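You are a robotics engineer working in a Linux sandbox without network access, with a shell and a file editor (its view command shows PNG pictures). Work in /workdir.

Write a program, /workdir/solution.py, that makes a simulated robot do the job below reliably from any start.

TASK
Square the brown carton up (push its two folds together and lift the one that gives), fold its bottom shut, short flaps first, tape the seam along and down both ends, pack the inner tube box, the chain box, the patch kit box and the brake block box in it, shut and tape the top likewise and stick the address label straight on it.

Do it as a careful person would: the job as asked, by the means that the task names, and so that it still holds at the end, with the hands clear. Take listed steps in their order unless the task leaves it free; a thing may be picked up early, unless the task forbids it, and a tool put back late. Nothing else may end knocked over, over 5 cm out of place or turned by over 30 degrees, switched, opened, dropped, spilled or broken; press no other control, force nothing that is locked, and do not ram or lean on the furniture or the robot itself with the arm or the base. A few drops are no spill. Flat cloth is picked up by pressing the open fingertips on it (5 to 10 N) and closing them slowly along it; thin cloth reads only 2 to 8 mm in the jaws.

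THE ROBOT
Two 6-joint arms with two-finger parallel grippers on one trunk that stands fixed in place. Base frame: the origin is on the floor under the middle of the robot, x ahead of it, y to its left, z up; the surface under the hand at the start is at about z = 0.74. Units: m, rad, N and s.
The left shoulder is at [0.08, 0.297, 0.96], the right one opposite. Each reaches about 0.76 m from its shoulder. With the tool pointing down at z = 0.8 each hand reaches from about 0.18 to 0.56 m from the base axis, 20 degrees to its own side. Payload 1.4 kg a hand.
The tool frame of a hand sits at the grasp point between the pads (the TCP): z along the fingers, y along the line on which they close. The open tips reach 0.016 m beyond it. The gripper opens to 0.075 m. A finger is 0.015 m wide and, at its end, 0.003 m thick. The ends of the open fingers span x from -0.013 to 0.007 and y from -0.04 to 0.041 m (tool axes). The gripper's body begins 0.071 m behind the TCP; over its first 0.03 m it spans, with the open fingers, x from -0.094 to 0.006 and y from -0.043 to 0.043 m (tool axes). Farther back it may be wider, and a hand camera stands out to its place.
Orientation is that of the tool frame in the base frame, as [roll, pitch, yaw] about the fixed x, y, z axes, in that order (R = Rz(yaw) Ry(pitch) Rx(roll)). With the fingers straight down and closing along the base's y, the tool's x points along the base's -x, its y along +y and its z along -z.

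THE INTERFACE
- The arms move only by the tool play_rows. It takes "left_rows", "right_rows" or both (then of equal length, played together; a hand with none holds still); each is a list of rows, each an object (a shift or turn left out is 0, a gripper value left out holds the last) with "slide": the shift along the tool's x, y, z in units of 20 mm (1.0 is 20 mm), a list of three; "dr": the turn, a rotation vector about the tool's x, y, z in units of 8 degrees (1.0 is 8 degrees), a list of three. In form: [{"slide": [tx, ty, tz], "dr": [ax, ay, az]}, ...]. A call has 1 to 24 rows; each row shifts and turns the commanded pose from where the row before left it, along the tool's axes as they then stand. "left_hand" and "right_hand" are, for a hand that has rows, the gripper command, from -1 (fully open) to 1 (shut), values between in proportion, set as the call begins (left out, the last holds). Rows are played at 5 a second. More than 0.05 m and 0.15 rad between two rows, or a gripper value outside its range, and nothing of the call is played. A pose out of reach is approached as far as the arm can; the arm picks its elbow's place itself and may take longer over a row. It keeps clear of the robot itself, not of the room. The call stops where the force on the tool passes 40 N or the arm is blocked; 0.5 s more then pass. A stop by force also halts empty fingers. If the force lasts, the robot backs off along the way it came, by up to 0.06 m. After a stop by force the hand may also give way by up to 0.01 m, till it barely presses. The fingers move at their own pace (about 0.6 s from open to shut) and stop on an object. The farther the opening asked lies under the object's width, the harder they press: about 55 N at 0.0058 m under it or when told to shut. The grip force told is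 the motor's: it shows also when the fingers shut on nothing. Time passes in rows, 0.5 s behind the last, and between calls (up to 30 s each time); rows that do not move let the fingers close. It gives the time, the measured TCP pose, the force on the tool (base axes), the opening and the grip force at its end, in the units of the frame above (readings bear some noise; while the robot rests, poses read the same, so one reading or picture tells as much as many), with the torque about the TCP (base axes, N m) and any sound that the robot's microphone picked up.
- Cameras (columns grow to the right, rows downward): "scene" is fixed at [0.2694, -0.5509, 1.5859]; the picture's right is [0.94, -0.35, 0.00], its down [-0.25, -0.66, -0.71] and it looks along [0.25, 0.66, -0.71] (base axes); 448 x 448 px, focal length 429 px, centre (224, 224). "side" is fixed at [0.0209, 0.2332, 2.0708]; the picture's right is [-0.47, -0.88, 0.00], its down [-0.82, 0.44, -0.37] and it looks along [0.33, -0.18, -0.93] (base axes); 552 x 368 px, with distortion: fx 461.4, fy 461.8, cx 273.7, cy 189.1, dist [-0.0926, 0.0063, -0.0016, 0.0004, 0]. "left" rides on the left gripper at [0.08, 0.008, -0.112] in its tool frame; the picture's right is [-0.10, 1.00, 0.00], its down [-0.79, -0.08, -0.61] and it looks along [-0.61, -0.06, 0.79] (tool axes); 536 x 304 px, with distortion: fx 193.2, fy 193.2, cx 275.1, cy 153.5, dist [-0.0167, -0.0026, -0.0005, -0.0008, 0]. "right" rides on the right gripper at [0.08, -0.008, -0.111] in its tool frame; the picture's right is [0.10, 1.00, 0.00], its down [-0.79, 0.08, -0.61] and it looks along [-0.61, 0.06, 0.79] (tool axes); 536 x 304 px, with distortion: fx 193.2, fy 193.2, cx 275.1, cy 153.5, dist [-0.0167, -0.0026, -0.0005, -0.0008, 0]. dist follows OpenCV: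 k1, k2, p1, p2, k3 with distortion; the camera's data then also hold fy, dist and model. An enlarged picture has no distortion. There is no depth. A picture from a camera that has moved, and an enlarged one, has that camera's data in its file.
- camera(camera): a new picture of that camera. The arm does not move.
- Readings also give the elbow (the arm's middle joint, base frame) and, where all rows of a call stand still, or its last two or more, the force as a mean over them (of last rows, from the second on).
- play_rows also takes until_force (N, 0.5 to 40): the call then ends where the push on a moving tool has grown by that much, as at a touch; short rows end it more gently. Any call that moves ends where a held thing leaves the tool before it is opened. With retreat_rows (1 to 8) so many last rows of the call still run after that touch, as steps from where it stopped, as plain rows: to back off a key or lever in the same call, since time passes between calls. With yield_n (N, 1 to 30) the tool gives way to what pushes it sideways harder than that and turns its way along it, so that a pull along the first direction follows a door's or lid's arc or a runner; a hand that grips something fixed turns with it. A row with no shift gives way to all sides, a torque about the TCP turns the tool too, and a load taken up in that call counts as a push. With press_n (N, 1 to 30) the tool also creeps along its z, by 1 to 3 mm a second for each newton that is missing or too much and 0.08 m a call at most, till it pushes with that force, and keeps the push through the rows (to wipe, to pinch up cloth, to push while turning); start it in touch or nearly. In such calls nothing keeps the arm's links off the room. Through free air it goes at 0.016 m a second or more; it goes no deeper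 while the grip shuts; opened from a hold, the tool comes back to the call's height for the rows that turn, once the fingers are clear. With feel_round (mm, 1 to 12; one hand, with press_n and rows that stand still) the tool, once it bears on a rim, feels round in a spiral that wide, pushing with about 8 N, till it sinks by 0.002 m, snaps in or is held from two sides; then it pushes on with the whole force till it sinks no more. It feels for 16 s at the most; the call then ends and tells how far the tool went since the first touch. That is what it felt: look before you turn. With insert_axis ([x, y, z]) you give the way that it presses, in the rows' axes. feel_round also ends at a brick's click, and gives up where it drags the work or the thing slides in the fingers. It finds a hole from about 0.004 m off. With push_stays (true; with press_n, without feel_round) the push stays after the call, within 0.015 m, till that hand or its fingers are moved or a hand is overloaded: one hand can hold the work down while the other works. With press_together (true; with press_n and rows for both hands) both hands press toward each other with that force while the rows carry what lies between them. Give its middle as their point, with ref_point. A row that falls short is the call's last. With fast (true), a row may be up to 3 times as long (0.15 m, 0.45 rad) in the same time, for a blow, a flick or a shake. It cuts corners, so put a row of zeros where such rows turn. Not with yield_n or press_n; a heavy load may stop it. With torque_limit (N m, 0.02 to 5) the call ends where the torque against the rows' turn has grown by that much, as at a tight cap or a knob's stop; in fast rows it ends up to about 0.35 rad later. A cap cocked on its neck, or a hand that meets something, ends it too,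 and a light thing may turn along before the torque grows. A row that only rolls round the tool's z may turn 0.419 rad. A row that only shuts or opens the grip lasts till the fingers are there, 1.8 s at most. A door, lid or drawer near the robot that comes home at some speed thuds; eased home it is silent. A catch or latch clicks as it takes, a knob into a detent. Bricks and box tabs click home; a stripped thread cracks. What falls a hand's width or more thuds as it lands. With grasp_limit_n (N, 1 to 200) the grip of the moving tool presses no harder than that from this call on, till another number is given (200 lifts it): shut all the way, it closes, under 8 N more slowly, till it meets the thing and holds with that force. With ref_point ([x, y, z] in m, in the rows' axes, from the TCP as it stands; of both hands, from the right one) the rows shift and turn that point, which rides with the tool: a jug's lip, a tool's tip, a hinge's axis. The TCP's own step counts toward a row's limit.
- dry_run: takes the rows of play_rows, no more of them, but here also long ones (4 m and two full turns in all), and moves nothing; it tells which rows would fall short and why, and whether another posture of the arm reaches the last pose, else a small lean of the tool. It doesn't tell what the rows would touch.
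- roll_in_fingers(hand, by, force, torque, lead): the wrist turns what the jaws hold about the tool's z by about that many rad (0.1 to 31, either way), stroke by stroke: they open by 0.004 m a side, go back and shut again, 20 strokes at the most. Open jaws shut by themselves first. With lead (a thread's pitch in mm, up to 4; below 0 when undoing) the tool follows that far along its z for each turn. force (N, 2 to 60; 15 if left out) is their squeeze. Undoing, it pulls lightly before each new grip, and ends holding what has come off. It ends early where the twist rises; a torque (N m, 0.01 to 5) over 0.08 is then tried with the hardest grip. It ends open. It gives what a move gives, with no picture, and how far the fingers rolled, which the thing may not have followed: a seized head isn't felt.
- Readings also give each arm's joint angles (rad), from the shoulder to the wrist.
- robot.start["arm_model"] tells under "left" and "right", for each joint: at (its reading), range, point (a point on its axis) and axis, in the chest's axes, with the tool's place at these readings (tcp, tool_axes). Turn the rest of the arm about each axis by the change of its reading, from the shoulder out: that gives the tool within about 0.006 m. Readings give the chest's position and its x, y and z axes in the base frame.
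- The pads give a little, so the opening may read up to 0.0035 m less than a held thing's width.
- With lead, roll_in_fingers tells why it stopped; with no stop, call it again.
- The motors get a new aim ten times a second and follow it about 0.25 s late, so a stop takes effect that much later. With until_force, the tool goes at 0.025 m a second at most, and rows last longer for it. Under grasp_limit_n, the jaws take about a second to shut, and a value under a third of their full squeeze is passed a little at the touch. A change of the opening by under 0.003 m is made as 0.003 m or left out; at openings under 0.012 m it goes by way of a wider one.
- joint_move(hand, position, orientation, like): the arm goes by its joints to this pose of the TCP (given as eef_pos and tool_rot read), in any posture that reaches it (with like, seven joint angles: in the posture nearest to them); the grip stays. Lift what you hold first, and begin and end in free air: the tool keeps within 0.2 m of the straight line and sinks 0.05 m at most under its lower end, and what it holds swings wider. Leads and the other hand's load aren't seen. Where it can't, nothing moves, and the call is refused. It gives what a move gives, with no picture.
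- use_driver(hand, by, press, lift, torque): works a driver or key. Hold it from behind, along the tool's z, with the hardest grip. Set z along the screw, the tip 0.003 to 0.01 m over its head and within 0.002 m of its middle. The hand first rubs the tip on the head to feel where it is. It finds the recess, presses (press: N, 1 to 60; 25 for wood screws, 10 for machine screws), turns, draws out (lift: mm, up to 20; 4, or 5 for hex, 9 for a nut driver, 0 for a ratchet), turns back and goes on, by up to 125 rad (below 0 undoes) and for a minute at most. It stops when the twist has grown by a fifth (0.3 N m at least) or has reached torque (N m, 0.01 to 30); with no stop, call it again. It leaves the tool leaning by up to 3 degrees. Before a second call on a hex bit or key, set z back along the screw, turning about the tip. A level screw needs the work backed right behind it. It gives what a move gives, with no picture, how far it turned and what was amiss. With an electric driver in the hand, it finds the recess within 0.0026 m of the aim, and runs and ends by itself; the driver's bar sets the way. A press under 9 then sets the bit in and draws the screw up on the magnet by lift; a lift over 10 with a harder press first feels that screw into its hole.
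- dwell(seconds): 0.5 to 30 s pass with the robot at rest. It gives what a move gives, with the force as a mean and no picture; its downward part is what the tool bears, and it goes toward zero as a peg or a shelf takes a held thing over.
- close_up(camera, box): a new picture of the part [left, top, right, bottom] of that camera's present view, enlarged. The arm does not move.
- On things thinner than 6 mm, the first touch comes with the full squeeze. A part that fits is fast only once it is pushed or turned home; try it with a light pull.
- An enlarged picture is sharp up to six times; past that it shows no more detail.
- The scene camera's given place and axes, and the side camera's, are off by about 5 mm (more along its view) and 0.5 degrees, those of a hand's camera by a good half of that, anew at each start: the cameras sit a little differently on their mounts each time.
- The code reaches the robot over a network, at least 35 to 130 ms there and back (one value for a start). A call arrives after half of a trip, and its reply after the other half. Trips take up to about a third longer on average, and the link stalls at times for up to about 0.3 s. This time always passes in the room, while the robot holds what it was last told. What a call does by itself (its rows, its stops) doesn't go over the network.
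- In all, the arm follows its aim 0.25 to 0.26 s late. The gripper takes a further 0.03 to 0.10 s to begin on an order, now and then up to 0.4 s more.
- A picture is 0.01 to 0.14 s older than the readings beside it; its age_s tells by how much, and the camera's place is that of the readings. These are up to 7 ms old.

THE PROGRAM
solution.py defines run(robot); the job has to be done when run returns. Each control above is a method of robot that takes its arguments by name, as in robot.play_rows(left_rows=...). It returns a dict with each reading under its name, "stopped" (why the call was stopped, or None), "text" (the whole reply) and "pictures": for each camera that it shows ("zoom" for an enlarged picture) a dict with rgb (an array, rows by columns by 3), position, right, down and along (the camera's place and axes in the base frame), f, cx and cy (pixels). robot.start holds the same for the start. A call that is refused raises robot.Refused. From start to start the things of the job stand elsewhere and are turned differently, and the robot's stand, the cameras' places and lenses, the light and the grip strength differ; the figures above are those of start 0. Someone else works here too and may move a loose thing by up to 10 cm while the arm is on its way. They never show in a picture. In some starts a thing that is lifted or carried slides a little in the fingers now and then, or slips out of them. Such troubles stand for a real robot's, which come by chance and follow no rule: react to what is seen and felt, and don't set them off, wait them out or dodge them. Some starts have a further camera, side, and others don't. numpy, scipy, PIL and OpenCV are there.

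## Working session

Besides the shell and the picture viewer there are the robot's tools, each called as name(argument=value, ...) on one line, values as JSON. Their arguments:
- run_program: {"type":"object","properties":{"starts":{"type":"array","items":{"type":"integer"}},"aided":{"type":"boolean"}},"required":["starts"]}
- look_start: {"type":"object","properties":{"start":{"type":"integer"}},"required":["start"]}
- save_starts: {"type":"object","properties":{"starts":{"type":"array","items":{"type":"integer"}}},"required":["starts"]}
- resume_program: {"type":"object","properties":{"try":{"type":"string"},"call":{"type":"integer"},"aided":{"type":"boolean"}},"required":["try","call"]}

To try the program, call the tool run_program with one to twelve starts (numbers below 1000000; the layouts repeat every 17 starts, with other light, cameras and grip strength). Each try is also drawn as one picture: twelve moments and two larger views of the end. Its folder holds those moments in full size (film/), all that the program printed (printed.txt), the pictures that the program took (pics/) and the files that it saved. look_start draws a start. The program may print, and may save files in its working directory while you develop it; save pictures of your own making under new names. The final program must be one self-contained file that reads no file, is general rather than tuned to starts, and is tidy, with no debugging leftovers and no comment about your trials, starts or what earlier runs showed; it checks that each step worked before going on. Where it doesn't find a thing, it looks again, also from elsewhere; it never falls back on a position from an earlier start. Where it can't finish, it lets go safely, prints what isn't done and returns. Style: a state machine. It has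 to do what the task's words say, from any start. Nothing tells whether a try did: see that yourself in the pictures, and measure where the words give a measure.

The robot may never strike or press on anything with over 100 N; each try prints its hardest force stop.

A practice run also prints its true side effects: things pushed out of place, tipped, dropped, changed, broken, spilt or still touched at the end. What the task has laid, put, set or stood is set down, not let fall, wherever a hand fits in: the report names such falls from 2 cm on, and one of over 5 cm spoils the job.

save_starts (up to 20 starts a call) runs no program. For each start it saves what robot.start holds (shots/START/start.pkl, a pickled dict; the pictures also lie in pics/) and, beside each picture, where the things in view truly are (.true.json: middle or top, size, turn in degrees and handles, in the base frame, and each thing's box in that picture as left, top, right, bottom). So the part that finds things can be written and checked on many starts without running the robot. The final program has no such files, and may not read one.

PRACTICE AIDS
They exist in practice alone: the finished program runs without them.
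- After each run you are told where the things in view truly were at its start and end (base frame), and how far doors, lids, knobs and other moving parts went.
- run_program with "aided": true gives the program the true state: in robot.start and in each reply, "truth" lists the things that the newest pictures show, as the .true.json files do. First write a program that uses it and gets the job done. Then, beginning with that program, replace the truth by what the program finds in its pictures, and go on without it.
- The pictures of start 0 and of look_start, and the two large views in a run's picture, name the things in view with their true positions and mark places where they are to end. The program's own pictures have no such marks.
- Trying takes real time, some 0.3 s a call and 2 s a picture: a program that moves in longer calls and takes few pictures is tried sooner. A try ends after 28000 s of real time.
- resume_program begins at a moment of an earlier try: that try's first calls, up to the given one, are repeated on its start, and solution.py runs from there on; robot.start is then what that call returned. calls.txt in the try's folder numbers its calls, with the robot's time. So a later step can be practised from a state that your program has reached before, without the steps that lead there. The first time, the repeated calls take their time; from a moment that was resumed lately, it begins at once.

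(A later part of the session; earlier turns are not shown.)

```bash
cd /workdir; cat src/35_holds.py
```

```text
# ---------------------------------------------------------------- holds and pushes
# Each plan gives the aims of one hand through one piece of work, and their cost.

ASTRIDE = 0.04      # the opening of the jaws that take the carton past square
FIRST_BEND = 65     # how far the first long flap is bent by the jaws, degrees
SEAM_SPOT = 0.07    # where the left hand holds the seam, from its middle


def jaws_along(closing, leans, side_leans=(0,)):
    """Tool frames that close along a level direction and lean about it, with a cost for tipping sideways."""
    lean, side_lean, flip = grid(leans, side_leans, (-1, 1))
    z = turn(np.cross(UP, closing), side_lean) @ turn(closing, lean) @ -UP
    return axes_from(z, np.cross(closing, z) * flip[:, None]), 0.1 * np.abs(side_lean)


def flat_frame(carton):
    """On the table under the middle of the wall that the carton lies on, with x toward the left fold."""
    lowest = min((carton.wall(side).centre for side in LONG_SIDES), key=lambda centre: centre[2])
    return Block(vec(*lowest[:2], TABLE), axes_from(UP, carton.along()), ZERO)


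def opened(carton, corner):
    """The lying carton at another corner angle, with the wall that it lies on left in place."""
    other = carton.changed(corner=corner)
    return other.changed(other.centre + flat_frame(carton).centre - flat_frame(other).centre).resting()


def sprung_back(carton):
    """The carton as it is likely to be once nothing holds it."""
    if not carton.upper_end():
        return opened(carton, max(2, carton.corner - 60))
    return carton.changed(flaps={key: angle / 2 for key, angle in carton.flaps.items() if key[1] == carton.upper_end()})


def tilted(carton, angle):
    """The flat carton lifted at its right fold as a whole."""
    fold = flat_frame(carton).centre + LENGTH / 2 * carton.along()
    tilt = turn(np.cross(UP, carton.along()), angle)
    return carton.changed(fold + tilt @ (carton.centre - fold), tilt @ carton.axes)


def fold_aim(arm, carton, spot, corner, squeeze=0.0, back=0.0, above=0.0):
    """Shut fingertips on this hand's fold of the carton, as it opens to a corner angle."""
    left_fold = vec(LENGTH / 2, 0, BOARD)
    right_fold = vec(-LENGTH / 2 - WIDTH * np.cos(corner * DEG), 0, BOARD + WIDTH * np.sin(corner * DEG))
    push, inward = squeeze * unit(left_fold - right_fold), -arm.side * AHEAD
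    point, push, lean = (left_fold, -push[0] * AHEAD, 52 if corner > 93 else 35) if arm.side > 0 else (right_fold, push, 24)
    point = point - back * inward + above * UP + spot * LEFT
    axes = axes_from(inward * np.sin(lean * DEG) - UP * np.cos(lean * DEG), LEFT)
    return placed(Aim(point, axes, touch_aims(point, inward, axes).at * vec(0, 1, 1), push), flat_frame(carton))


def astride_aim(arm, carton, spot, corner, press=0.0, back=0.0, above=0.0):
    """Open jaws astride the upper right fold: one fingertip on the top wall, the other behind the right wall."""
    depth = ASTRIDE * np.sin(24 * DEG) - BOARD
    inside = min(0.003, (depth * np.cos(corner * DEG) - BOARD) / np.sin(corner * DEG))
    aim = fold_aim(arm, carton, spot, corner, 0, back - inside, above - depth)
    return aim._replace(at=TIP - ASTRIDE / 2 * LEFT, force=-press * UP)


def fold_spot(world, arm, carton):
    """Where along its fold a hand has the most room to square the carton up, and the cost of it."""
    def cost(spot):
        way = [fold_aim(arm, carton, spot, *moment) for moment in ((carton.corner, 0, 0.012), (carton.corner, 20), (90, 3))]
        way.append(fold_aim(arm, carton, spot, 108, 2) if arm.side > 0 else astride_aim(arm, carton, spot, 137, 5))
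        return way_cost(arm, way, world.clutter(), 0) + 300 * spot ** 2

    return min(((spot, cost(spot)) for spot in np.linspace(-0.03, 0.03, 5)), key=lambda pair: pair[1])


def drag_plan(arm, point, start, goal, blocks, press):
    """Shut fingertips that come down on a point of a thing, draw it to a goal and lift off."""
    way, down = carried(Aim(point, LEVEL), start, goal).point - point, -press * UP
    drag = down + 0.45 * press * way / max(norm(way), 0.005)
    moments = [(start, 0.03, ZERO), (start, 0, ZERO), (start, 0, down), (start, 0, drag), (goal, 0, drag),
               (goal, 0, down / 2), (goal, 0, ZERO), (goal, 0.05, ZERO)]
    return choose(arm, [Stage(shifted(carried(touch_aims(point, -UP, STEEP), start, pose), above * UP, force),
                              blocks, 2 * (1 + STEEP[:, 2, 2])) for pose, above, force in moments], 0, rigid=True)


def tipping(carton, goal, tip):
    """The poses of a carton that is lifted a little, tipped about its long axis and set down at a goal."""
    poses = [carton.toward(goal, part) for part in np.linspace(0, 1, 10)]
    poses = [pose.tipped(tip * i / 9).resting(0.012) for i, pose in enumerate(poses)]
    return [carton] + poses + [poses[-1].resting(-0.002)]


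def squeeze_plan(world, arm, poses):
    """Shut fingertips on a short wall, from before the touch through the carton's poses to after it.

    They hold best when they meet the wall at a slant, with the back of one finger toward it.
    """
    carton = poses[0]
    wall = carton.wall(carton.left_side() if arm.side > 0 else 2 - carton.left_side())
    inward = unit(carton.centre - wall.centre) @ carton.axes
    lean, toward, roll = grid((57, 60), np.arange(0, 360, 5), np.arange(0, 360, 5))
    axes = axes_from(inward, UP) @ turn(UP, toward) @ turn(LEFT, lean) @ turn(UP, roll)
    axes = axes[np.abs(axes[:, :, 0] @ inward + 0.05) < 0.2]
    balance = np.average([block.centre for block in carton.blocks()], 0,
                         [block.half.prod() for block in carton.blocks()])
    point = (wall.centre + BOARD / 2 * wall.axes[:, 0] + balance - 2 * carton.centre) @ carton.axes
    moments = [(carton, 0.025, 0), (carton, 0, 0)] + [(pose, 0, 8) for pose in poses]
    moments += [(poses[-1], 0, 0), (poses[-1], 0.025, 0)]
    return choose(arm, [Stage(placed(touch_aims(point - gap * inward, inward, axes, force), pose), world.around())
                        for pose, gap, force in moments], 0, rigid=True)


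def short_flap_plan(world, arm, carton, side, reach, others=None):
    """Shut fingertips that fold a short flap in and past level, keeping to their half of the carton."""
    end, out = carton.upper_end(), unit(carton.wall(side).centre - carton.centre)
    start, stages = carton.flaps[side, end], []
    angles = [start - 20, *(start + (90 - start) * vec(0, 0.11, 0.22, 0.33, 0.5, 0.67, 0.83, 1))]
    angles += [102, 112 if end == BOTTOM else 105, 102]
    for angle in angles:
        bent = carton.changed(flaps={(k, end): max(angle, carton.flaps[k, end]) for k in SHORT_SIDES})
        bent = bent.squared() if angle > 25 else bent
        face = bent.flap(side, end).axes[:, 0]
        point = carton.hinge(side, end) + reach * (UP * np.cos(angle * DEG) - out * np.sin(angle * DEG))
        lean = np.arccos(np.clip(-ATTITUDES[:, :, 2] @ face, -1, 1)) / DEG
        axes = ATTITUDES[(lean < 70) & ((lean > 50) & (np.abs(ATTITUDES[:, :, 0] @ face) < 0.3) | (angle > 25))]
        blocks = world.around() + [bent.wall(k)._replace(margin=0.004) for k in range(4)]
        blocks += [bent.flap(k, end)._replace(margin=-0.01 if k == side or bent.flaps[k, end] > 80 else 0.004)
                   for k in range(4)]
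        blocks.append(Block(carton.centre - 0.2 * out, axes_from(UP, out), vec(0.2, 0.25, 0.6), 0.008))
        stages.append(Stage(touch_aims(point + BOARD / 2 * face, -face, axes, np.clip(angle - start, 0, 20) / 5),
                            blocks, 0.3 * (-axes[:, :, 2] @ face) * (angle < 60)))
    return choose(arm, stages[:-1] + [stages[-1]._replace(others=others)], 0)


def span_plan(world, arm, carton, away):
    """Open jaws that take the left short flap down and then hold both, clear of the long flap `away`."""
    side, end = carton.left_side(), carton.upper_end()
    out, stages = unit(carton.wall(side).centre - carton.centre), []
    axes, _ = jaws_along(out, np.arange(-50, 51, 5))
    for angle in (30, 50, 65, 80, 95):
        point = (carton.hinge(side, end) + 0.0725 * (UP * np.cos(angle * DEG) - out * np.sin(angle * DEG))
                 - 0.039 * out + BOARD / 2 * UP - 0.005 * carton.wall(away).axes[:, 0])
        blocks = world.around() + carton.blocks()[:4]
        blocks += [carton.flap(away, end, max(45 * (angle > 90), carton.flaps[away, end])), carton.flap(4 - away, end)]
        stages.append(Stage(Aim(point, axes, touch_aims(point, -UP, axes).at * vec(1, 0, 1),
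                                -UP * np.clip(angle - 60, 0, 30) / 6), blocks))
    return choose(arm, stages, OPEN, rigid=True)


def pinch_plan(world, arm, carton, side, angles, others=None, leave=0.05):
    """Jaws that come down over a long flap, bend it through some angles and draw off it again."""
    end = carton.upper_end()
    spot, lean, flip = grid(np.linspace(-0.096, 0.096, 7), np.arange(-80, 81, 5), (-1, 1))
    z = turn(AHEAD, lean) @ -UP
    axes, stages = axes_from(z, np.cross(AHEAD, z) * flip[:, None]), []
    for angle, back in [(angles[0], 0.05)] + [(angle, 0) for angle in angles] + [(angles[-1], leave)]:
        flap = carton.flap(side, end, angle)
        blocks = [block._replace(margin=-0.003) for block in carton.bent([side], angle).blocks()]
        stages.append(Stage(placed(Aim((0.018 + back) * UP + spot[:, None] * LEFT, axes), flap),
                            world.around() + blocks + [flap._replace(half=flap.half + back * AHEAD)], 0, others))
    return choose(arm, stages, 0.014, rigid=True)


def seam_plan(world, arm, carton, others, taping):
    """Jaws that bear on both long flaps across the seam and take them down; also their opening at each aim.

    They keep clear of the other arm, first as it holds a flap and then as it comes taping.
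    """
    end, lid = carton.upper_end(), carton.lid()
    start = min(carton.flaps[side, end] for side in LONG_SIDES) - 3
    axes, cost = jaws_along(lid.axes[:, 1], np.arange(-50, 51, 5), (-5, 0, 5))
    cost = cost + 2 * np.maximum(axes[:, 2, 2] + 0.87, 0)
    moments = [(start, 0.05, 0)] + [(start + (68 - start) * part, 0, 5 * part) for part in (0, 0.35, 0.7, 1)]
    stages, openings = [], []
    for angle, above, force in moments + [(80, 0, 5.5), (90, 0, 6)]:
        flaps = [carton.flap(side, end, max(angle, carton.flaps[side, end] - 3)) for side in LONG_SIDES]
        high, low = sorted((flap.centre + flap.axes @ vec(BOARD / 2, 0, 0.019) for flap in flaps), key=lambda p: -p[2])
        across = (low - high) @ lid.axes[:, 1]
        openings.append(min(OPEN, abs(across)))
        point = high + np.sign(across) * openings[-1] / 2 * lid.axes[:, 1] + SEAM_SPOT * lid.axes[:, 0] + above * UP
        push = -force * sum(flap.axes[:, 0] * (angle >= carton.flaps[side, end] - 3) for side, flap in zip(LONG_SIDES, flaps))
        stages.append(Stage(Aim(point, axes, touch_aims(point, -UP, axes).at * vec(1, 0, 1), push * vec(0.5, 0.5, 1)),
                            world.around() + carton.blocks()[:4], cost, taping if angle == 90 else others if angle < 70 else None))
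    aims, cost = choose(arm, stages, OPEN, rigid=True)
    return (aims, openings), cost


def second_bend_plan(world, arm, carton, side, others):
    """The second long flap bent as far as the first one leaves room for, and eased back."""
    start = carton.flaps[side, carton.upper_end()]
    return search([(angle, (68 - angle) / 2) for angle in (68, 63, 58)], lambda angle: pinch_plan(
        world, arm, carton, side, [*np.linspace(start, angle, 5), 0.55 * angle], others), 5)


def shutting_cost(world, left, right, carton, first):
    """The cost of all the holds that shut the upper end, with this long flap before the other."""
    side, carton = carton.left_side(), carton.squared()
    span, cost = span_plan(world, left, carton, first)
    spanning = swept(left, span[-1:], OPEN)
    hold, more = pinch_plan(world, right, carton.bent(SHORT_SIDES, 92), first, (0, 30, FIRST_BEND), spanning, 0)
    holding, half_shut = swept(right, hold[-1:], 0.022), carton.bent(SHORT_SIDES, 88).bent([first], FIRST_BEND)
    cost += more
    for plan in (lambda: second_bend_plan(world, left, half_shut, 4 - first, holding),
                 lambda: seam_plan(world, left, half_shut.bent([4 - first], 30), holding, None),
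                 lambda: short_flap_plan(world, left, carton, side, 0.062),
                 lambda: short_flap_plan(world, right, carton, 2 - side, 0.052, spanning)):
        cost += plan()[1] if cost < UNFIT else UNFIT
    return cost


def brace_plan(world, arm, lid, others):
    """Shut fingertips that press the carton to the table beside the seam."""
    index, along, across = grid(np.arange(len(STEEP)), (-0.06, -0.02, 0.02, 0.06), (-0.048, 0.048))
    point = lid.centre + np.c_[along, -across] @ lid.axes[:, :2].T
    cost = 3 * np.abs(along - 0.02) + 2 * (1 + STEEP[index, 2, 2])
    return choose(arm, [Stage(touch_aims(point + above * UP, -UP, STEEP[index], force), world.around(), cost, spheres)
                        for above, force, spheres in ((0.03, 0, None), (0, 13, others))], 0, rigid=True)


def gun_hold(lean, flipped):
    """A hold on the gun's handle, in the gun's frame; flipped, the hand camera looks over the roll."""
    along = -0.06 if flipped else 0.001 * lean - 0.082
    return Aim(vec(along, HANDLE[1], -0.002), turn(LEFT, -lean) @ DOWN @ turn(UP, 180 * flipped))


def roller_aim(hold, lid, along, height, slope, ahead=0.0, up=0.0):
    """The gun's roller at a place in the seam's plane, with the gun sloping down to it from its handle."""
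    axes = axes_from(LEFT, -vec(np.cos(slope * DEG), 0, np.sin(slope * DEG))) @ hold.axes
    return placed(Aim(vec(along, 0, height), axes, (ROLLER - hold.point) @ hold.axes, vec(ahead, 0, up)), lid)


# Places of the roller, as (along the seam, over the lid, slope of the gun, push along the seam, push upward).
WALL_RUN, WALL_DEPTH = LENGTH / 2 + BOARD + ROLLER_RADIUS, 0.045
TAPE_BEFORE = (-WALL_RUN - 0.02, -WALL_DEPTH, 79, 0, 0)
TAPE_UP = [(-WALL_RUN, -WALL_DEPTH, 79, 0, 0), (-WALL_RUN, -WALL_DEPTH, 79, 4, 0), (-WALL_RUN, -0.015, 79, 4, 0),
           (-WALL_RUN, -0.003, 79, 2.5, 0), (-0.122, 0.0085, 79, 2, -1.5), (-0.1135, 0.012, 79, 1, -4),
           (-0.015, 0.012, 92, 1, -4.5)]
TAPE_OFF = [(WALL_RUN + 0.012, -0.04, 42, 0, 0), (WALL_RUN + 0.045, -0.02, 56, 0, 0), (WALL_RUN + 0.05, 0.045, 60, 0, 0)]


def tape_along(slope):
    return [(0.03, 0.012, 70, 1, -4.5), (0.06, 0.012, 45, 1, -4.5), (0.085, 0.012, slope, 0.5, -4)]


def tape_down(slope):
    return [(0.108, 0.012, slope, 0.5, -4), (0.122, 0.0085, slope, 0, -1), (WALL_RUN, -0.003, slope, 0, 0),
            (WALL_RUN, -0.005, slope, -4, 0), (WALL_RUN, 0.004 - WALL_DEPTH, slope + 6, -4, -0.5),
            (WALL_RUN, 0.004 - WALL_DEPTH, slope + 6, 0, 0)]


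def with_gun(arm, hold):
    loaded = copy(arm)
    loaded.load(hold, GUN_SPHERES, GUN_WEIGHT, ROLL)
    loaded.opening = 0.02
    return loaded


def taping_plan(world, left, right, lid, holds):
    """A hold on the gun and its slope at the far wall, low enough for the left arm to reach over it."""
    options, blocks = [], world.around()
    for hold in holds:
        loaded = with_gun(right, hold)
        start = way_cost(loaded, [roller_aim(hold, lid, *place) for place in [TAPE_BEFORE] + TAPE_UP], blocks)
        for slope in range(0, 36, 5) if start < UNFIT else (20,):
            way = [roller_aim(hold, lid, *place) for place in tape_along(slope) + tape_down(slope) + TAPE_OFF]
            options.append(((hold, slope, swept(loaded, way[3:9])), start + way_cost(loaded, way, blocks) + 0.02 * slope))
    return search(options, lambda option: (option[:2], brace_plan(world, left, lid, option[2])[1]), 2.5)


TAPING_HOLDS = [gun_hold(lean, True) for lean in range(-12, 13, 3)]
GUN_HOLDS = [gun_hold(lean, False) for lean in (0, 10, 20, 30, 40)] + TAPING_HOLDS
GUN_JAWS = 0.055


def grasp_costs(arm, holds, thing, blocks, opening):
    """The cost of each hold on a thing that lies on the table, with the way down to it."""
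    return np.max([posture_costs(arm, Stage(shifted(placed(holds, thing), above * UP), blocks), opening)[1]
                   for above in (0, 0.07)], 0)


def gun_costs(world, arm, gun, holds):
    return grasp_costs(arm, stack(holds), gun, world.all_but('gun'), GUN_JAWS)


def gun_aside(world, arm, gun):
    """A place for the gun well to the right and across the arm, where it can be gripped the other way round."""
    here, options = gun_costs(world, arm, gun, GUN_HOLDS), []
    for distance, direction, across in zip(*grid(np.arange(0.33, 0.5, 0.03), range(-70, -10, 5), (70, 82, 94))):
        axes = turn(UP, direction + across)
        centre = arm.base + distance * heading(direction) - axes @ HANDLE
        place = gun._replace(centre=vec(*centre[:2], gun.centre[2]), axes=axes)
        centres, radii = place.centre + GUN_SPHERES[:, :3] @ axes.T, GUN_SPHERES[:, 3]
        if centres[:, 0].min() > world.table_edge + 0.02 and clearance(centres, radii, world.all_but('gun')) > 0.025:
            cost = np.min(here + gun_costs(world, arm, place, GUN_HOLDS)) + gun_costs(world, arm, place, TAPING_HOLDS).mean()
            options.append((place, cost + 60 * max(centres[:, 1].max() + 0.54, 0) + 3 * apart(place, gun)))
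    return best_of(options or [(gun, 0)], 'lay the gun ready')


def box_holds(half):
    """Holds on a box, in its own frame, with the camera on either side."""
    lean, along, about = grid(np.arange(-40, 41, 4), np.linspace(-1, 1, 5) * (half[0] / 3 + 0.002), (0, 180))
    return Aim(np.outer(along, AHEAD) + (half[2] - 0.017) * UP, turn(UP, about) @ turn(LEFT, lean) @ DOWN, TIP)


def jaws_for(box):
    return min(OPEN, 2 * box.half[1] + 0.024)


def hold_costs(arm, box, blocks):
    """The cost of each hold on a box that lies on the table."""
    holds = box_holds(box.half)
    return 40 * np.abs(holds.point[:, 0]) + grasp_costs(arm, holds, box, blocks, jaws_for(box))


def way_in(arm, laid, floor):
    """Aims that bring a held box from over the standing flaps down to where it is laid."""
    def at_height(height):
        return shifted(laid, (TABLE + height - laid.point[..., 2:]) * UP)

    return [shifted(at_height(0.225), 0.05 * arm.side * floor.axes[:, 0]), at_height(0.15), shifted(laid, 0.015 * UP), laid]


def slot_costs(world, arm, carton, name, holds=None, brush=0.0):
    """For each hold on a box, the cost of laying it in its place, if the hand may brush the carton by so much."""
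    holds, names, arm = holds or box_holds(SLOTS[name].half), list(SLOTS), copy(arm)
    arm.unload()
    about = turn(UP, 180 * (holds.axes[:, 0, 0] * arm.side < 0))
    laid = placed(Aim(SLOTS[name].centre + dot(about, holds.point[:, None]), about @ holds.axes, TIP), carton.floor())
    blocks = world.all_but('carton', *names) + [block._replace(margin=-brush) for block in carton.blocks()]
    blocks += [moved(SLOTS[k], ORIGIN, carton.floor()) for k in names[:names.index(name)]]
    return 2 * np.max([posture_costs(arm, Stage(aims, blocks), 2 * SLOTS[name].half[1] + 0.008)[1]
                       for aims in way_in(arm, laid, carton.floor())], 0)


def packer_of(arms, name):
    """Between the standing flaps a hand fits only when it leans, so each hand packs the far half of the carton."""
    return arms[int(SLOTS[name].centre[0] > 0)]


def pack_plan(world, arms, name):
    """The arm and the hold to take a box with; and a better place on the table, if it cannot go straight in."""
    box, packer, blocks = world.things[name], packer_of(arms, name), [TABLE_TOP] + world.all_but(name)
    inside, here = slot_costs(world, packer, world.carton, name), {arm: hold_costs(arm, box, blocks) for arm in arms}
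    options = [(packer, None, here[packer] + inside)]
    for x, y, course in zip(*grid(np.arange(0.24, 0.5, 0.04), np.arange(0.08, 0.34, 0.04), range(0, 180, 30))):
        pose = box._replace(centre=vec(x, y, box.centre[2]), axes=turn(UP, course))
        if options[0][2].min() > 10 and x > world.table_edge + 0.06 and clearance(corners_of(pose), 0, blocks[1:]) > 0.02:
            after = 6 + np.min(hold_costs(packer, pose, blocks) + inside)
            options += [(arm, way_round, after + here[arm] + hold_costs(arm, way_round, blocks))
                        for arm in arms if after + here[arm].min() < min(option[2].min() for option in options)
                        for way_round in (pose, pose._replace(axes=turn(UP, course + 180)))]
    arm, place, costs = min(options, key=lambda option: option[2].min())
    return (arm, pick(box_holds(box.half), costs.argmin()), place), costs.min()


def fetch_plan(world, arm, name):
    """A way to draw a box over the table with the fingertips, to where the jaws can take it; and that place."""
    box, blocks, options = world.things[name], world.all_but(name), []
    for distance, direction in zip(*grid((0.04, 0.07, 0.1, 0.14), range(0, 360, 20))):
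        way = distance * heading(direction)
        goal = box._replace(centre=box.centre + way)
        gap = clearance(np.vstack([corners_of(box) + way * part for part in (0.4, 0.7, 1)]), 0, blocks)
        if goal.centre[0] > world.table_edge + 0.07:
            cost = hold_costs(arm, goal, blocks + [TABLE_TOP]).min() / 2 + 30 * norm(goal.centre - arm.base)
            options.append((goal, cost + 1000 * max(0.01 - gap, 0)))

    def rate(goal):
        way, cost = drag_plan(arm, box.centre + box.half[2] * UP, box, goal, blocks, 3.5)
        return (way, goal), cost

    return search(options, rate, 1)


def free_place(world, arm, name, hold, home):
    """A free place on the table for a held thing, as near to where it came from as can be."""
    places = [home._replace(centre=home.centre + vec(x, y, 0)) for x, y in zip(*grid(*[np.arange(-0.12, 0.13, 0.04)] * 2))]
    return best_of([(place, 50 * apart(place, home) + UNFIT * (place.centre[0] < min(home.centre[0], world.table_edge + 0.07))
                     + way_cost(arm, [placed(hold, place), shifted(placed(hold, place), 0.07 * UP)], world.all_but()))
                    for place in places], f'put the {name} down')


# Places of the fingertips that hold the label, as (along the label, over it, how far the fingers point down).
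LABEL_DOWN = [(0.027, 0.08, 25), (0.027, 0.055, 25), (0.012, 0.035, 28), (0.004, 0.018, 30), (0.002, 0.006, 33)]
LABEL_AWAY = [(0.002, 0.01, 33), (-0.033, 0.02, 33), (-0.1, 0.06, 33)]
LABEL_SPHERES = np.array([[x, y, z, 0.022] for x, z in ((-0.02, 0), (0.015, -0.04)) for y in (-0.02, 0.02)])


def label_hold(slant):
    """A hold on the label's free end, in its own frame, with the fingers at a slant to its length."""
    return Aim(np.multiply.outer(-0.037 - 0.0002 * np.abs(slant), AHEAD), axes_from(heading(slant), -LEFT), TIP)


def label_aim(label, hold, along, height, pitch):
    point = hold.point + np.multiply.outer(along, AHEAD) + np.multiply.outer(height, UP)
    return placed(Aim(point, turn(LEFT, pitch) @ hold.axes, TIP), label)


def label_place(carton):
    """The label in the middle of the nearer flap, with its long side along the seam."""
    return moved(Block(WIDTH / 4 * LEFT, turn(UP, 180), LABEL_HALF), ORIGIN, carton.lid())


def dab_plan(world, arm, label, along, others=None):
    """Shut fingertips that come down on a part of the label, press it and lift off."""
    point = label.centre + along * label.axes[:, 0]
    return choose(arm, [Stage(touch_aims(point + above * UP, -UP, STEEP, force), world.around(), 2 * (1 + STEEP[:, 2, 2]), others)
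                        for above, force in ((0.03, 0), (0, 0), (0, 6), (0, 0), (0.03, 0))], 0, rigid=True)


def laying_plan(world, arms, carton, hold):
    """The way on which the left hand lays the label, with room for the right one to hold it down."""
    (left, right), label = map(copy, arms), label_place(carton)
    left.unload()
    way = [label_aim(label, hold, *place) for place in LABEL_DOWN + LABEL_AWAY]
    blocks = world.around() + [block._replace(margin=-0.005) for block in carton.bent(range(4), 90).blocks()]
    return way, way_cost(left, way, blocks, 0) + dab_plan(world, right, label, 0.035, swept(left, way[4:5], 0))[1]


def peeling_plan(world, arms, carton):
    """A hold with which the label can also be laid, and the way that takes it off the feeder."""
    label, options = world.things['label'], []
    blocks = [TABLE_TOP, world.things['feeder']._replace(margin=-0.008)] + world.all_but('label', 'feeder', 'carton')
    pitch, rise = grid((10, 15, 20, 25, 30, 35), (27, 50, 75))
    for slant in range(-30, 31, 10):
        places = (-0.035, 0), (0, 0), (-0.11 * np.cos(rise * DEG), 0.11 * np.sin(rise * DEG))
        way, cost = choose(arms[0], [Stage(label_aim(label, label_hold(slant), *place, pitch), blocks + carton.blocks(),
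                                           np.abs(pitch - 25) / 20 + rise / 100) for place in places], 0.02, rigid=True)
        options.append(((label_hold(slant), way), cost + abs(slant - 10) / 20))
    return search(options, lambda option: (option, laying_plan(world, arms, carton, option[0])[1]), 3)


def can_work(world, arms, carton, boxes, shut):
    """Whether the work that is left to do on the standing carton can be done where it stands."""
    (left, right), carton = arms, carton.squared().bent(range(4), 0)
    steps = [lambda name=name: slot_costs(world, packer_of(arms, name), carton, name).min() for name in boxes]
    if shut and 'label' in world.things:
        steps += [lambda: peeling_plan(world, arms, carton.bent(range(4), 90))[1]]
    if not shut:
        steps += [lambda: taping_plan(world, left, right, carton.lid(), TAPING_HOLDS)[1],
                  lambda: min(shutting_cost(world, left, right, carton, first) for first in LONG_SIDES)]
    return all(step() < UNFIT for step in steps)
```

```bash
cd /workdir; sed -n 1,330p src/60_steps.py
```

```text
# ---------------------------------------------------------------- the job

Held = namedtuple('Held', 'name hold home')
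FOLD_SEARCH = np.array([(0, 0), (0, 1.5), (0, -1.5), (1.5, 0), (1.5, 1.5), (0, 3), (1.5, -1.5), (0, -3)]) / 1000
WORK_SPOT = vec(0.395, -0.08)   # where both hands get best at the standing carton
BOX_GRIP = 15   # N
TRIES = 5       # how often one state may fail


class Job:
    """The state machine. Each state is a method that does one step, checks it, and gives the next state."""

    def __init__(self, robot):
        self.hands = Hands(robot)
        self.left, self.right = self.hands.arms
        self.world = World()
        self.eyes = Eyes(self.hands, self.world)
        self.held = {}              # by arm
        self.gun_home = None        # where the gun lay before it was taken
        self.intended = []          # the pose that the carton is being carried to
        self.first = None           # the long flap that is to be folded first
        self.taped = set()
        self.unpacked = list(SLOTS)
        self.label_spot = None      # where on the lid the label was laid
        self.labelled = False

    def run(self):
        state, failures = self.survey, Counter()
        while state:
            try:
                state = state()
            except Trouble as trouble:
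                print(f'{state.__name__}: {trouble}')
                key = state, len(self.taped), len(self.unpacked)
                failures[key] += 1
                state = self.take_stock if failures[key] < TRIES else self.finish

    def survey(self):
        self.eyes.survey()
        return self.lay_gun_ready

    def take_stock(self):
        """After trouble: let go, look at everything anew, and tell from that which step is due."""
        world, eyes = self.world, self.eyes
        if not eyes.surveyed:
            return self.survey
        self.let_go(keep='label')
        pictures = eyes.look_round(world.carton.centre, world.everything(), 2)
        eyes.seek('carton', [world.carton, *self.intended, sprung_back(world.carton)], pictures)
        self.intended = []
        for name in [name for name in ('gun', *SLOTS) if name in world.things]:
            eyes.seek(name, [world.things[name]], pictures)
        if TOP not in self.taped and not self.gun_is_ready():
            return self.lay_gun_ready
        return self.step_due()

    def step_due(self):
        carton, end = self.world.carton, self.end_in_work()
        if not carton.upper_end():
            return self.stand_up if carton.corner > 68 else self.square_up if carton.corner > 12 else self.open_up
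        if carton.upper_end() != end:
            return self.lay_on_side
        if self.held:
            within_reach = laying_plan(self.world, self.hands.arms, carton, self.held[self.left].hold)[1] < UNFIT
            return self.lay_label if within_reach else self.draw_carton
        if not self.workable(carton):
            return self.stand_up
        if end == TOP and self.unpacked:
            return self.pack
        if end not in self.taped and carton.is_shut():
            return self.hold_seam
        if end not in self.taped:
            return self.fold_long_flaps if min(carton.flaps[side, end] for side in SHORT_SIDES) > 78 else self.fold_short_flaps
        return self.return_gun if self.gun_home else self.press_label if self.label_spot else self.take_label

    def finish(self):
        try:
            self.let_go()
        except Trouble as trouble:
            print(f'letting go: {trouble}')
        undone = [f'shutting and taping the {name}' for end, name in ((BOTTOM, 'bottom'), (TOP, 'top')) if end not in self.taped]
        undone += [f'packing the {name}' for name in self.unpacked]
        undone += ['putting the tape gun back'] * bool(self.gun_home) + ['sticking the label on'] * (not self.labelled)
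        print('Not done: ' + ', '.join(undone) if undone else 'Done.')

    # ---- what the states share

    def end_in_work(self):
        return TOP if BOTTOM in self.taped else BOTTOM

    def workable(self, carton):
        boxes = self.unpacked if carton.upper_end() == TOP else []
        return can_work(self.world, self.hands.arms, carton, boxes, TOP in self.taped)

    def approach(self, name, plan, opening):
        """Bring hands to the first of their planned aims; give the rest, fitted to a last look at the thing."""
        thing = self.world.things[name]
        for _ in range(4):
            paths = plan(thing)
            for arm, path in paths.items():
                self.hands.travel(arm, path[0], self.world.everything(), opening)
            self.hands.settle(*paths)
            before, thing = thing, self.eyes.find(name)
            if apart(before, thing) < 0.012:
                return [[carried(aim, before, thing) for aim in path] for path in paths.values()]
        raise Trouble(f'the {name} does not stay where it was seen')

    def stand_back(self, *arms):
        """Take hands up and out of the way."""
        for arm in arms:
            self.hands.travel(arm, arm.raised(), self.world.everything())

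    def note_held(self, arm, name, at, spheres, weight, balance=ZERO):
        thing = self.world.things.pop(name)
        self.held[arm] = Held(name, carried(arm.measured(at), thing, ORIGIN), thing)
        arm.load(self.held[arm].hold, spheres, weight, balance)

    def check_hold(self, arm):
        """The hold that a hand now has on its thing, which may have slid in the fingers."""
        self.held[arm] = self.held[arm]._replace(hold=self.eyes.find_held(arm, *self.held[arm]))
        return self.held[arm].hold

    def release(self, arm, way, play):
        """Take the held thing along a way, open the jaws by some play, and come back the same way."""
        hands = self.hands
        hands.move({arm: way[:-1]}, step=0.015)
        hands.settle(arm)
        arm.unload()
        hands.move({arm: shifted(way[-1], ZERO, -UP)}, step=0.005)
        hands.grip(arm, min(OPEN, hands.width(arm) + play))
        del self.held[arm]
        hands.move({arm: way[-2::-1]}, step=0.015)

    def put_down(self, arm, goal, height=0.07):
        """Lay the held thing on the table, coming down from this height."""
        name, hold, _ = self.held[arm]
        self.hands.travel(arm, shifted(placed(hold, goal), height * UP), self.world.everything())
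        aim = placed(self.check_hold(arm), goal)
        self.release(arm, [shifted(aim, above * UP) for above in (height, 0.012, 0)], 0.024)
        self.hands.move({arm: shifted(aim, 0.08 * UP)})
        self.world.things[name] = goal
        return self.eyes.find(name)

    def let_go(self, keep=None):
        """Draw the hands off whatever they touch, lay down what they hold, and raise them."""
        hands, world = self.hands, self.world
        for arm, (name, hold, home) in list(self.held.items()):
            if name != 'label' and hands.width(arm) < 0.012:
                fallen = pose_held(arm, hold, home)
                world.things[name] = home._replace(centre=vec(*fallen.centre[:2], home.centre[2]),
                                                   axes=turn(UP, bearing(fallen.axes[:, 0])))
                arm.unload()
                del self.held[arm]
        for arm in hands.arms:
            if arm not in self.held and arm.opening < hands.width(arm) - 0.001:
                hands.grip(arm, min(OPEN, hands.width(arm) + 0.018))
        hands.draw_back(world.carton.centre if world.things else WORKSPACE, world.everything())
        self.stand_back(*[arm for arm in hands.arms if arm not in self.held])
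        for arm, (name, hold, home) in list(self.held.items()):
            if name != 'label':
                self.put_down(arm, free_place(world, arm, name, hold, home))
            elif name != keep:
                hands.travel(arm, label_aim(home, hold, *LABEL_DOWN[0]), world.everything())
                self.release(arm, [label_aim(home, hold, *place) for place in LABEL_DOWN], 0.008)
            self.stand_back(arm)

    # ---- the gun

    def take_gun(self, holds, costs):
        """Grip the gun by the best of some holds, given what each costs in the work that follows."""
        def plan(gun):
            aim = placed(best_of(zip(holds, costs + gun_costs(self.world, self.right, gun, holds)), 'take the gun'), gun)
            return {self.right: [shifted(aim, 0.07 * UP), aim]}

        way, = self.approach('gun', plan, GUN_JAWS)
        self.hands.move({self.right: way}, step=0.015)
        self.hands.settle(self.right)
        if not 0.017 < self.hands.grip(self.right, 0) < 0.027:
            raise Trouble('the jaws missed the handle of the gun')
        self.gun_home = self.gun_home or self.world.things['gun']
        self.note_held(self.right, 'gun', ZERO, GUN_SPHERES, GUN_WEIGHT, ROLL)

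    def move_gun(self, goal):
        """Lift the gun a little and lay it down nearby; tell how far from its goal it comes to lie."""
        self.take_gun(GUN_HOLDS, np.arange(len(GUN_HOLDS)) / 4 + gun_costs(self.world, self.right, goal, GUN_HOLDS))
        self.hands.move({self.right: shifted(self.right.aim, 0.03 * UP)}, step=0.012)
        return apart(self.put_down(self.right, goal, 0.03), goal)

    def gun_is_ready(self):
        gun = self.world.things['gun']
        return (self.gun_home and (gun.centre + gun.axes @ ROLL)[1] < -0.42
                and np.median(gun_costs(self.world, self.right, gun, TAPING_HOLDS)) < 10)

    def lay_gun_ready(self):
        if self.move_gun(gun_aside(self.world, self.right, self.world.things['gun'])) > 0.04:
            raise Trouble('the gun does not lie where it was laid')
        return self.step_due()

    def return_gun(self):
        if self.move_gun(self.gun_home) > 0.03:
            raise Trouble('the gun is not back in its place')
        self.gun_home = None
        return self.take_label

    # ---- squaring up

    def slide_flat(self):
        """Slide the flat carton, if need be, to where both hands can get at its folds; tell if it fell short."""
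        world, carton = self.world, self.world.carton
        options = []
        for ahead, left, part in zip(*grid(np.arange(-0.12, 0.13, 0.03), np.arange(-0.15, 0.07, 0.03), (0, 0.5, 1))):
            pose = carton.changed(carton.centre + vec(ahead, left, 0),
                                  turn(UP, part * (90 - bearing(carton.along()))) @ carton.axes)
            if world.has_room_for(pose) and world.has_room_for(opened(pose, 135)):
                cost = sum(fold_spot(world, arm, pose)[1] for arm in self.hands.arms)
                cost += 400 * (pose.centre[0] - WORK_SPOT[0]) ** 2
                options.append((pose, cost + 10 * apart(pose, carton) + 2 * (apart(pose, carton) > 0.003)))
        goal = best_of(options or [(carton, 0)], 'reach the folds')
        if apart(goal, carton) <= 0.003:
            return False

        def plan(flat):
            return {arm: best_of([drag_plan(arm, flat.centre + 0.13 * arm.side * flat.along() + 0.005 * UP, flat, goal,
                                            world.clutter(), 5)], 'slide the carton') for arm in self.hands.arms}

        self.hands.move(dict(zip(self.hands.arms, self.approach('carton', plan, 0))), step=0.012)
        return apart(self.eyes.find('carton', goal), goal) > 0.005

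    def open_up(self):
        """Push the two folds together and lift the one that gives; it takes the right height to a millimetre or two."""
        hands, world, arms = self.hands, self.world, self.hands.arms
        for _ in range(3):
            if not self.slide_flat():
                break
        spots, heights = {}, dict.fromkeys(arms, 0)

        def plan(flat):
            spots.update({arm: best_of([fold_spot(world, arm, flat)], 'reach the folds') for arm in arms})
            return {arm: [fold_aim(arm, flat, spots[arm], 2, 0, 0.012, 0.03)] for arm in arms}

        def on_folds(*moments):
            return {arm: [fold_aim(arm, carton, spots[arm], *moment, above=heights[arm]) for moment in moments] for arm in arms}

        self.approach('carton', plan, 0)
        carton = world.carton
        felt = hands.feel_table({arm: path[0] for arm, path in on_folds((0, 0, 0.012)).items()})
        for rises in FOLD_SEARCH:
            heights.update({arm: felt[arm] + rise for arm, rise in zip(arms, rises)})
            hands.move(on_folds((2, 0, 0.008), (2, 0, 0.002)), step=0.006)
            hands.settle(*arms, within=0.0007, tries=4)
            hands.move(on_folds((2, 3), (2, 19)), step=0.006)
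            hands.move(on_folds((14, 19)), step=0.004)
            if self.eyes.find('carton', opened(carton, 14), tilted(opened(carton, 2), 5)).corner > 7:
                break
            hands.move(on_folds((2, 19), (2, 0), (2, 0, 0.008)), step=0.008)
            carton = self.eyes.find('carton', carton)
        else:
            raise Trouble('neither fold gives')
        hands.move(on_folds(*[(angle, max(3, 190 / angle)) for angle in np.linspace(14, 90, 9)]), step=0.008)
        hands.move(on_folds(*[(angle, 1) for angle in range(80, 20, -10)], (27, 0, 0.03)), step=0.012)
        if self.eyes.find('carton', opened(carton, 27)).corner < 12:
            raise Trouble('the carton fell flat again')
        return self.square_up

    def square_up(self):
        """Take the opened carton well past square, for it springs back by some fifty degrees."""
        hands, world, left, right = self.hands, self.world, self.left, self.right

        def plan(carton):
            stop, spot = (best_of([fold_spot(world, arm, carton)], 'reach the folds') for arm in hands.arms)
            raising = [(angle, 0, 0, 0.003) for angle in np.linspace(carton.corner, 85, 7)] + [(95, 4), (106, 5)]
            return {left: [fold_aim(left, carton, stop, 108, *moment) for moment in
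                           [(0, 0.02, 0.03), (0, 0.002, 0.004)] + [(2, 0, 0.004)] * 7 + [(0, 0, 0.004), (0, 0.09, 0.07), (0, 0.15, 0.17)]],
                    right: [astride_aim(right, carton, spot, *moment) for moment in
                            [(carton.corner, 0, 0.02, 0.03)] + raising + [(116, 5), (126, 5), (137, 5), (126, 2), (114, 2), (102, 1),
                                                                          (90, 0, 0.003, 0.002), (84, 0, 0.02, 0.03)]]}

        stopping, pushing = self.approach('carton', plan, 0)
        hands.grip(right, ASTRIDE)
        self.intended = [opened(world.carton, 84)]
        hands.move({left: stopping[:10], right: pushing[:10]}, step=0.008)
        hands.move({left: stopping[10:]}, step=0.015)
        hands.move({right: pushing[10:13]}, step=0.008)
        hands.move({right: pushing[13:]}, step=0.006)
        if self.eyes.find('carton', *self.intended, opened(world.carton, 50)).corner < 68:
            raise Trouble('the carton does not stay square')
        return self.stand_up

    # ---- turning the carton

    def carry(self, goal, tip=0):
        """Squeeze the carton between the fingertips, tip it about its long axis, and set it down at a goal."""
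        hands, world = self.hands, self.world

        def plan(carton):
            return {arm: best_of([squeeze_plan(world, arm, tipping(carton, goal, tip))], 'turn the carton')
                    for arm in hands.arms}

        paths = dict(zip(hands.arms, self.approach('carton', plan, 0)))
        self.intended = [tipping(world.carton, goal, tip)[-1].resting()]
        hands.move({arm: path[:3] for arm, path in paths.items()}, step=0.005)
        hands.move({arm: path[3:-3] for arm, path in paths.items()}, step=0.01)
        hands.move({arm: path[-3:] for arm, path in paths.items()}, step=0.006)
        return self.eyes.find('carton', *self.intended, world.carton.toward(goal, 1))

    def places(self, carton):
        """Poses on the table that have room for this carton, each with a cost for lying far from the best."""
        course = 86 + carton.course() - carton.squared().course()
        poses = [carton.at(vec(x, y), course + more) for x, y, more in
                 zip(*grid(np.arange(0.32, 0.5, 0.02), np.arange(-0.14, -0.03, 0.02), (-4, 0, 4)))]
        return [(pose, 40 * norm(pose.centre[:2] - WORK_SPOT) + 0.15 * abs(pose.course() - course))
                for pose in poses if self.world.has_room_for(pose, 0.02)]

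    def carrying_cost(self, carton, goal, tip):
        return sum(squeeze_plan(self.world, arm, tipping(carton, goal, tip))[1] for arm in self.hands.arms)

    def tip_due(self, carton):
        """By how much the carton has to be tipped to stand with the end up that is to be shut next."""
        return 0 if carton.upper_end() else 90 * np.sign(np.cross(self.end_in_work() * carton.axes[:, 2], UP) @ carton.along())

    def lay_on_side(self):
        """Tip the standing carton onto a wall, where it can then be stood on its other end."""
        carton = self.world.carton

        def rate(option):
            pose, tip = option
            return option, self.carrying_cost(carton, pose, tip) + self.carrying_cost(pose, pose.tipped(tip), tip)

        options = [((pose, tip), cost) for tip in (90, -90) for pose, cost in self.places(carton.tipped(tip))]
        if self.carry(*best_of([search(options, rate, 6)], 'turn the carton')).upper_end():
```

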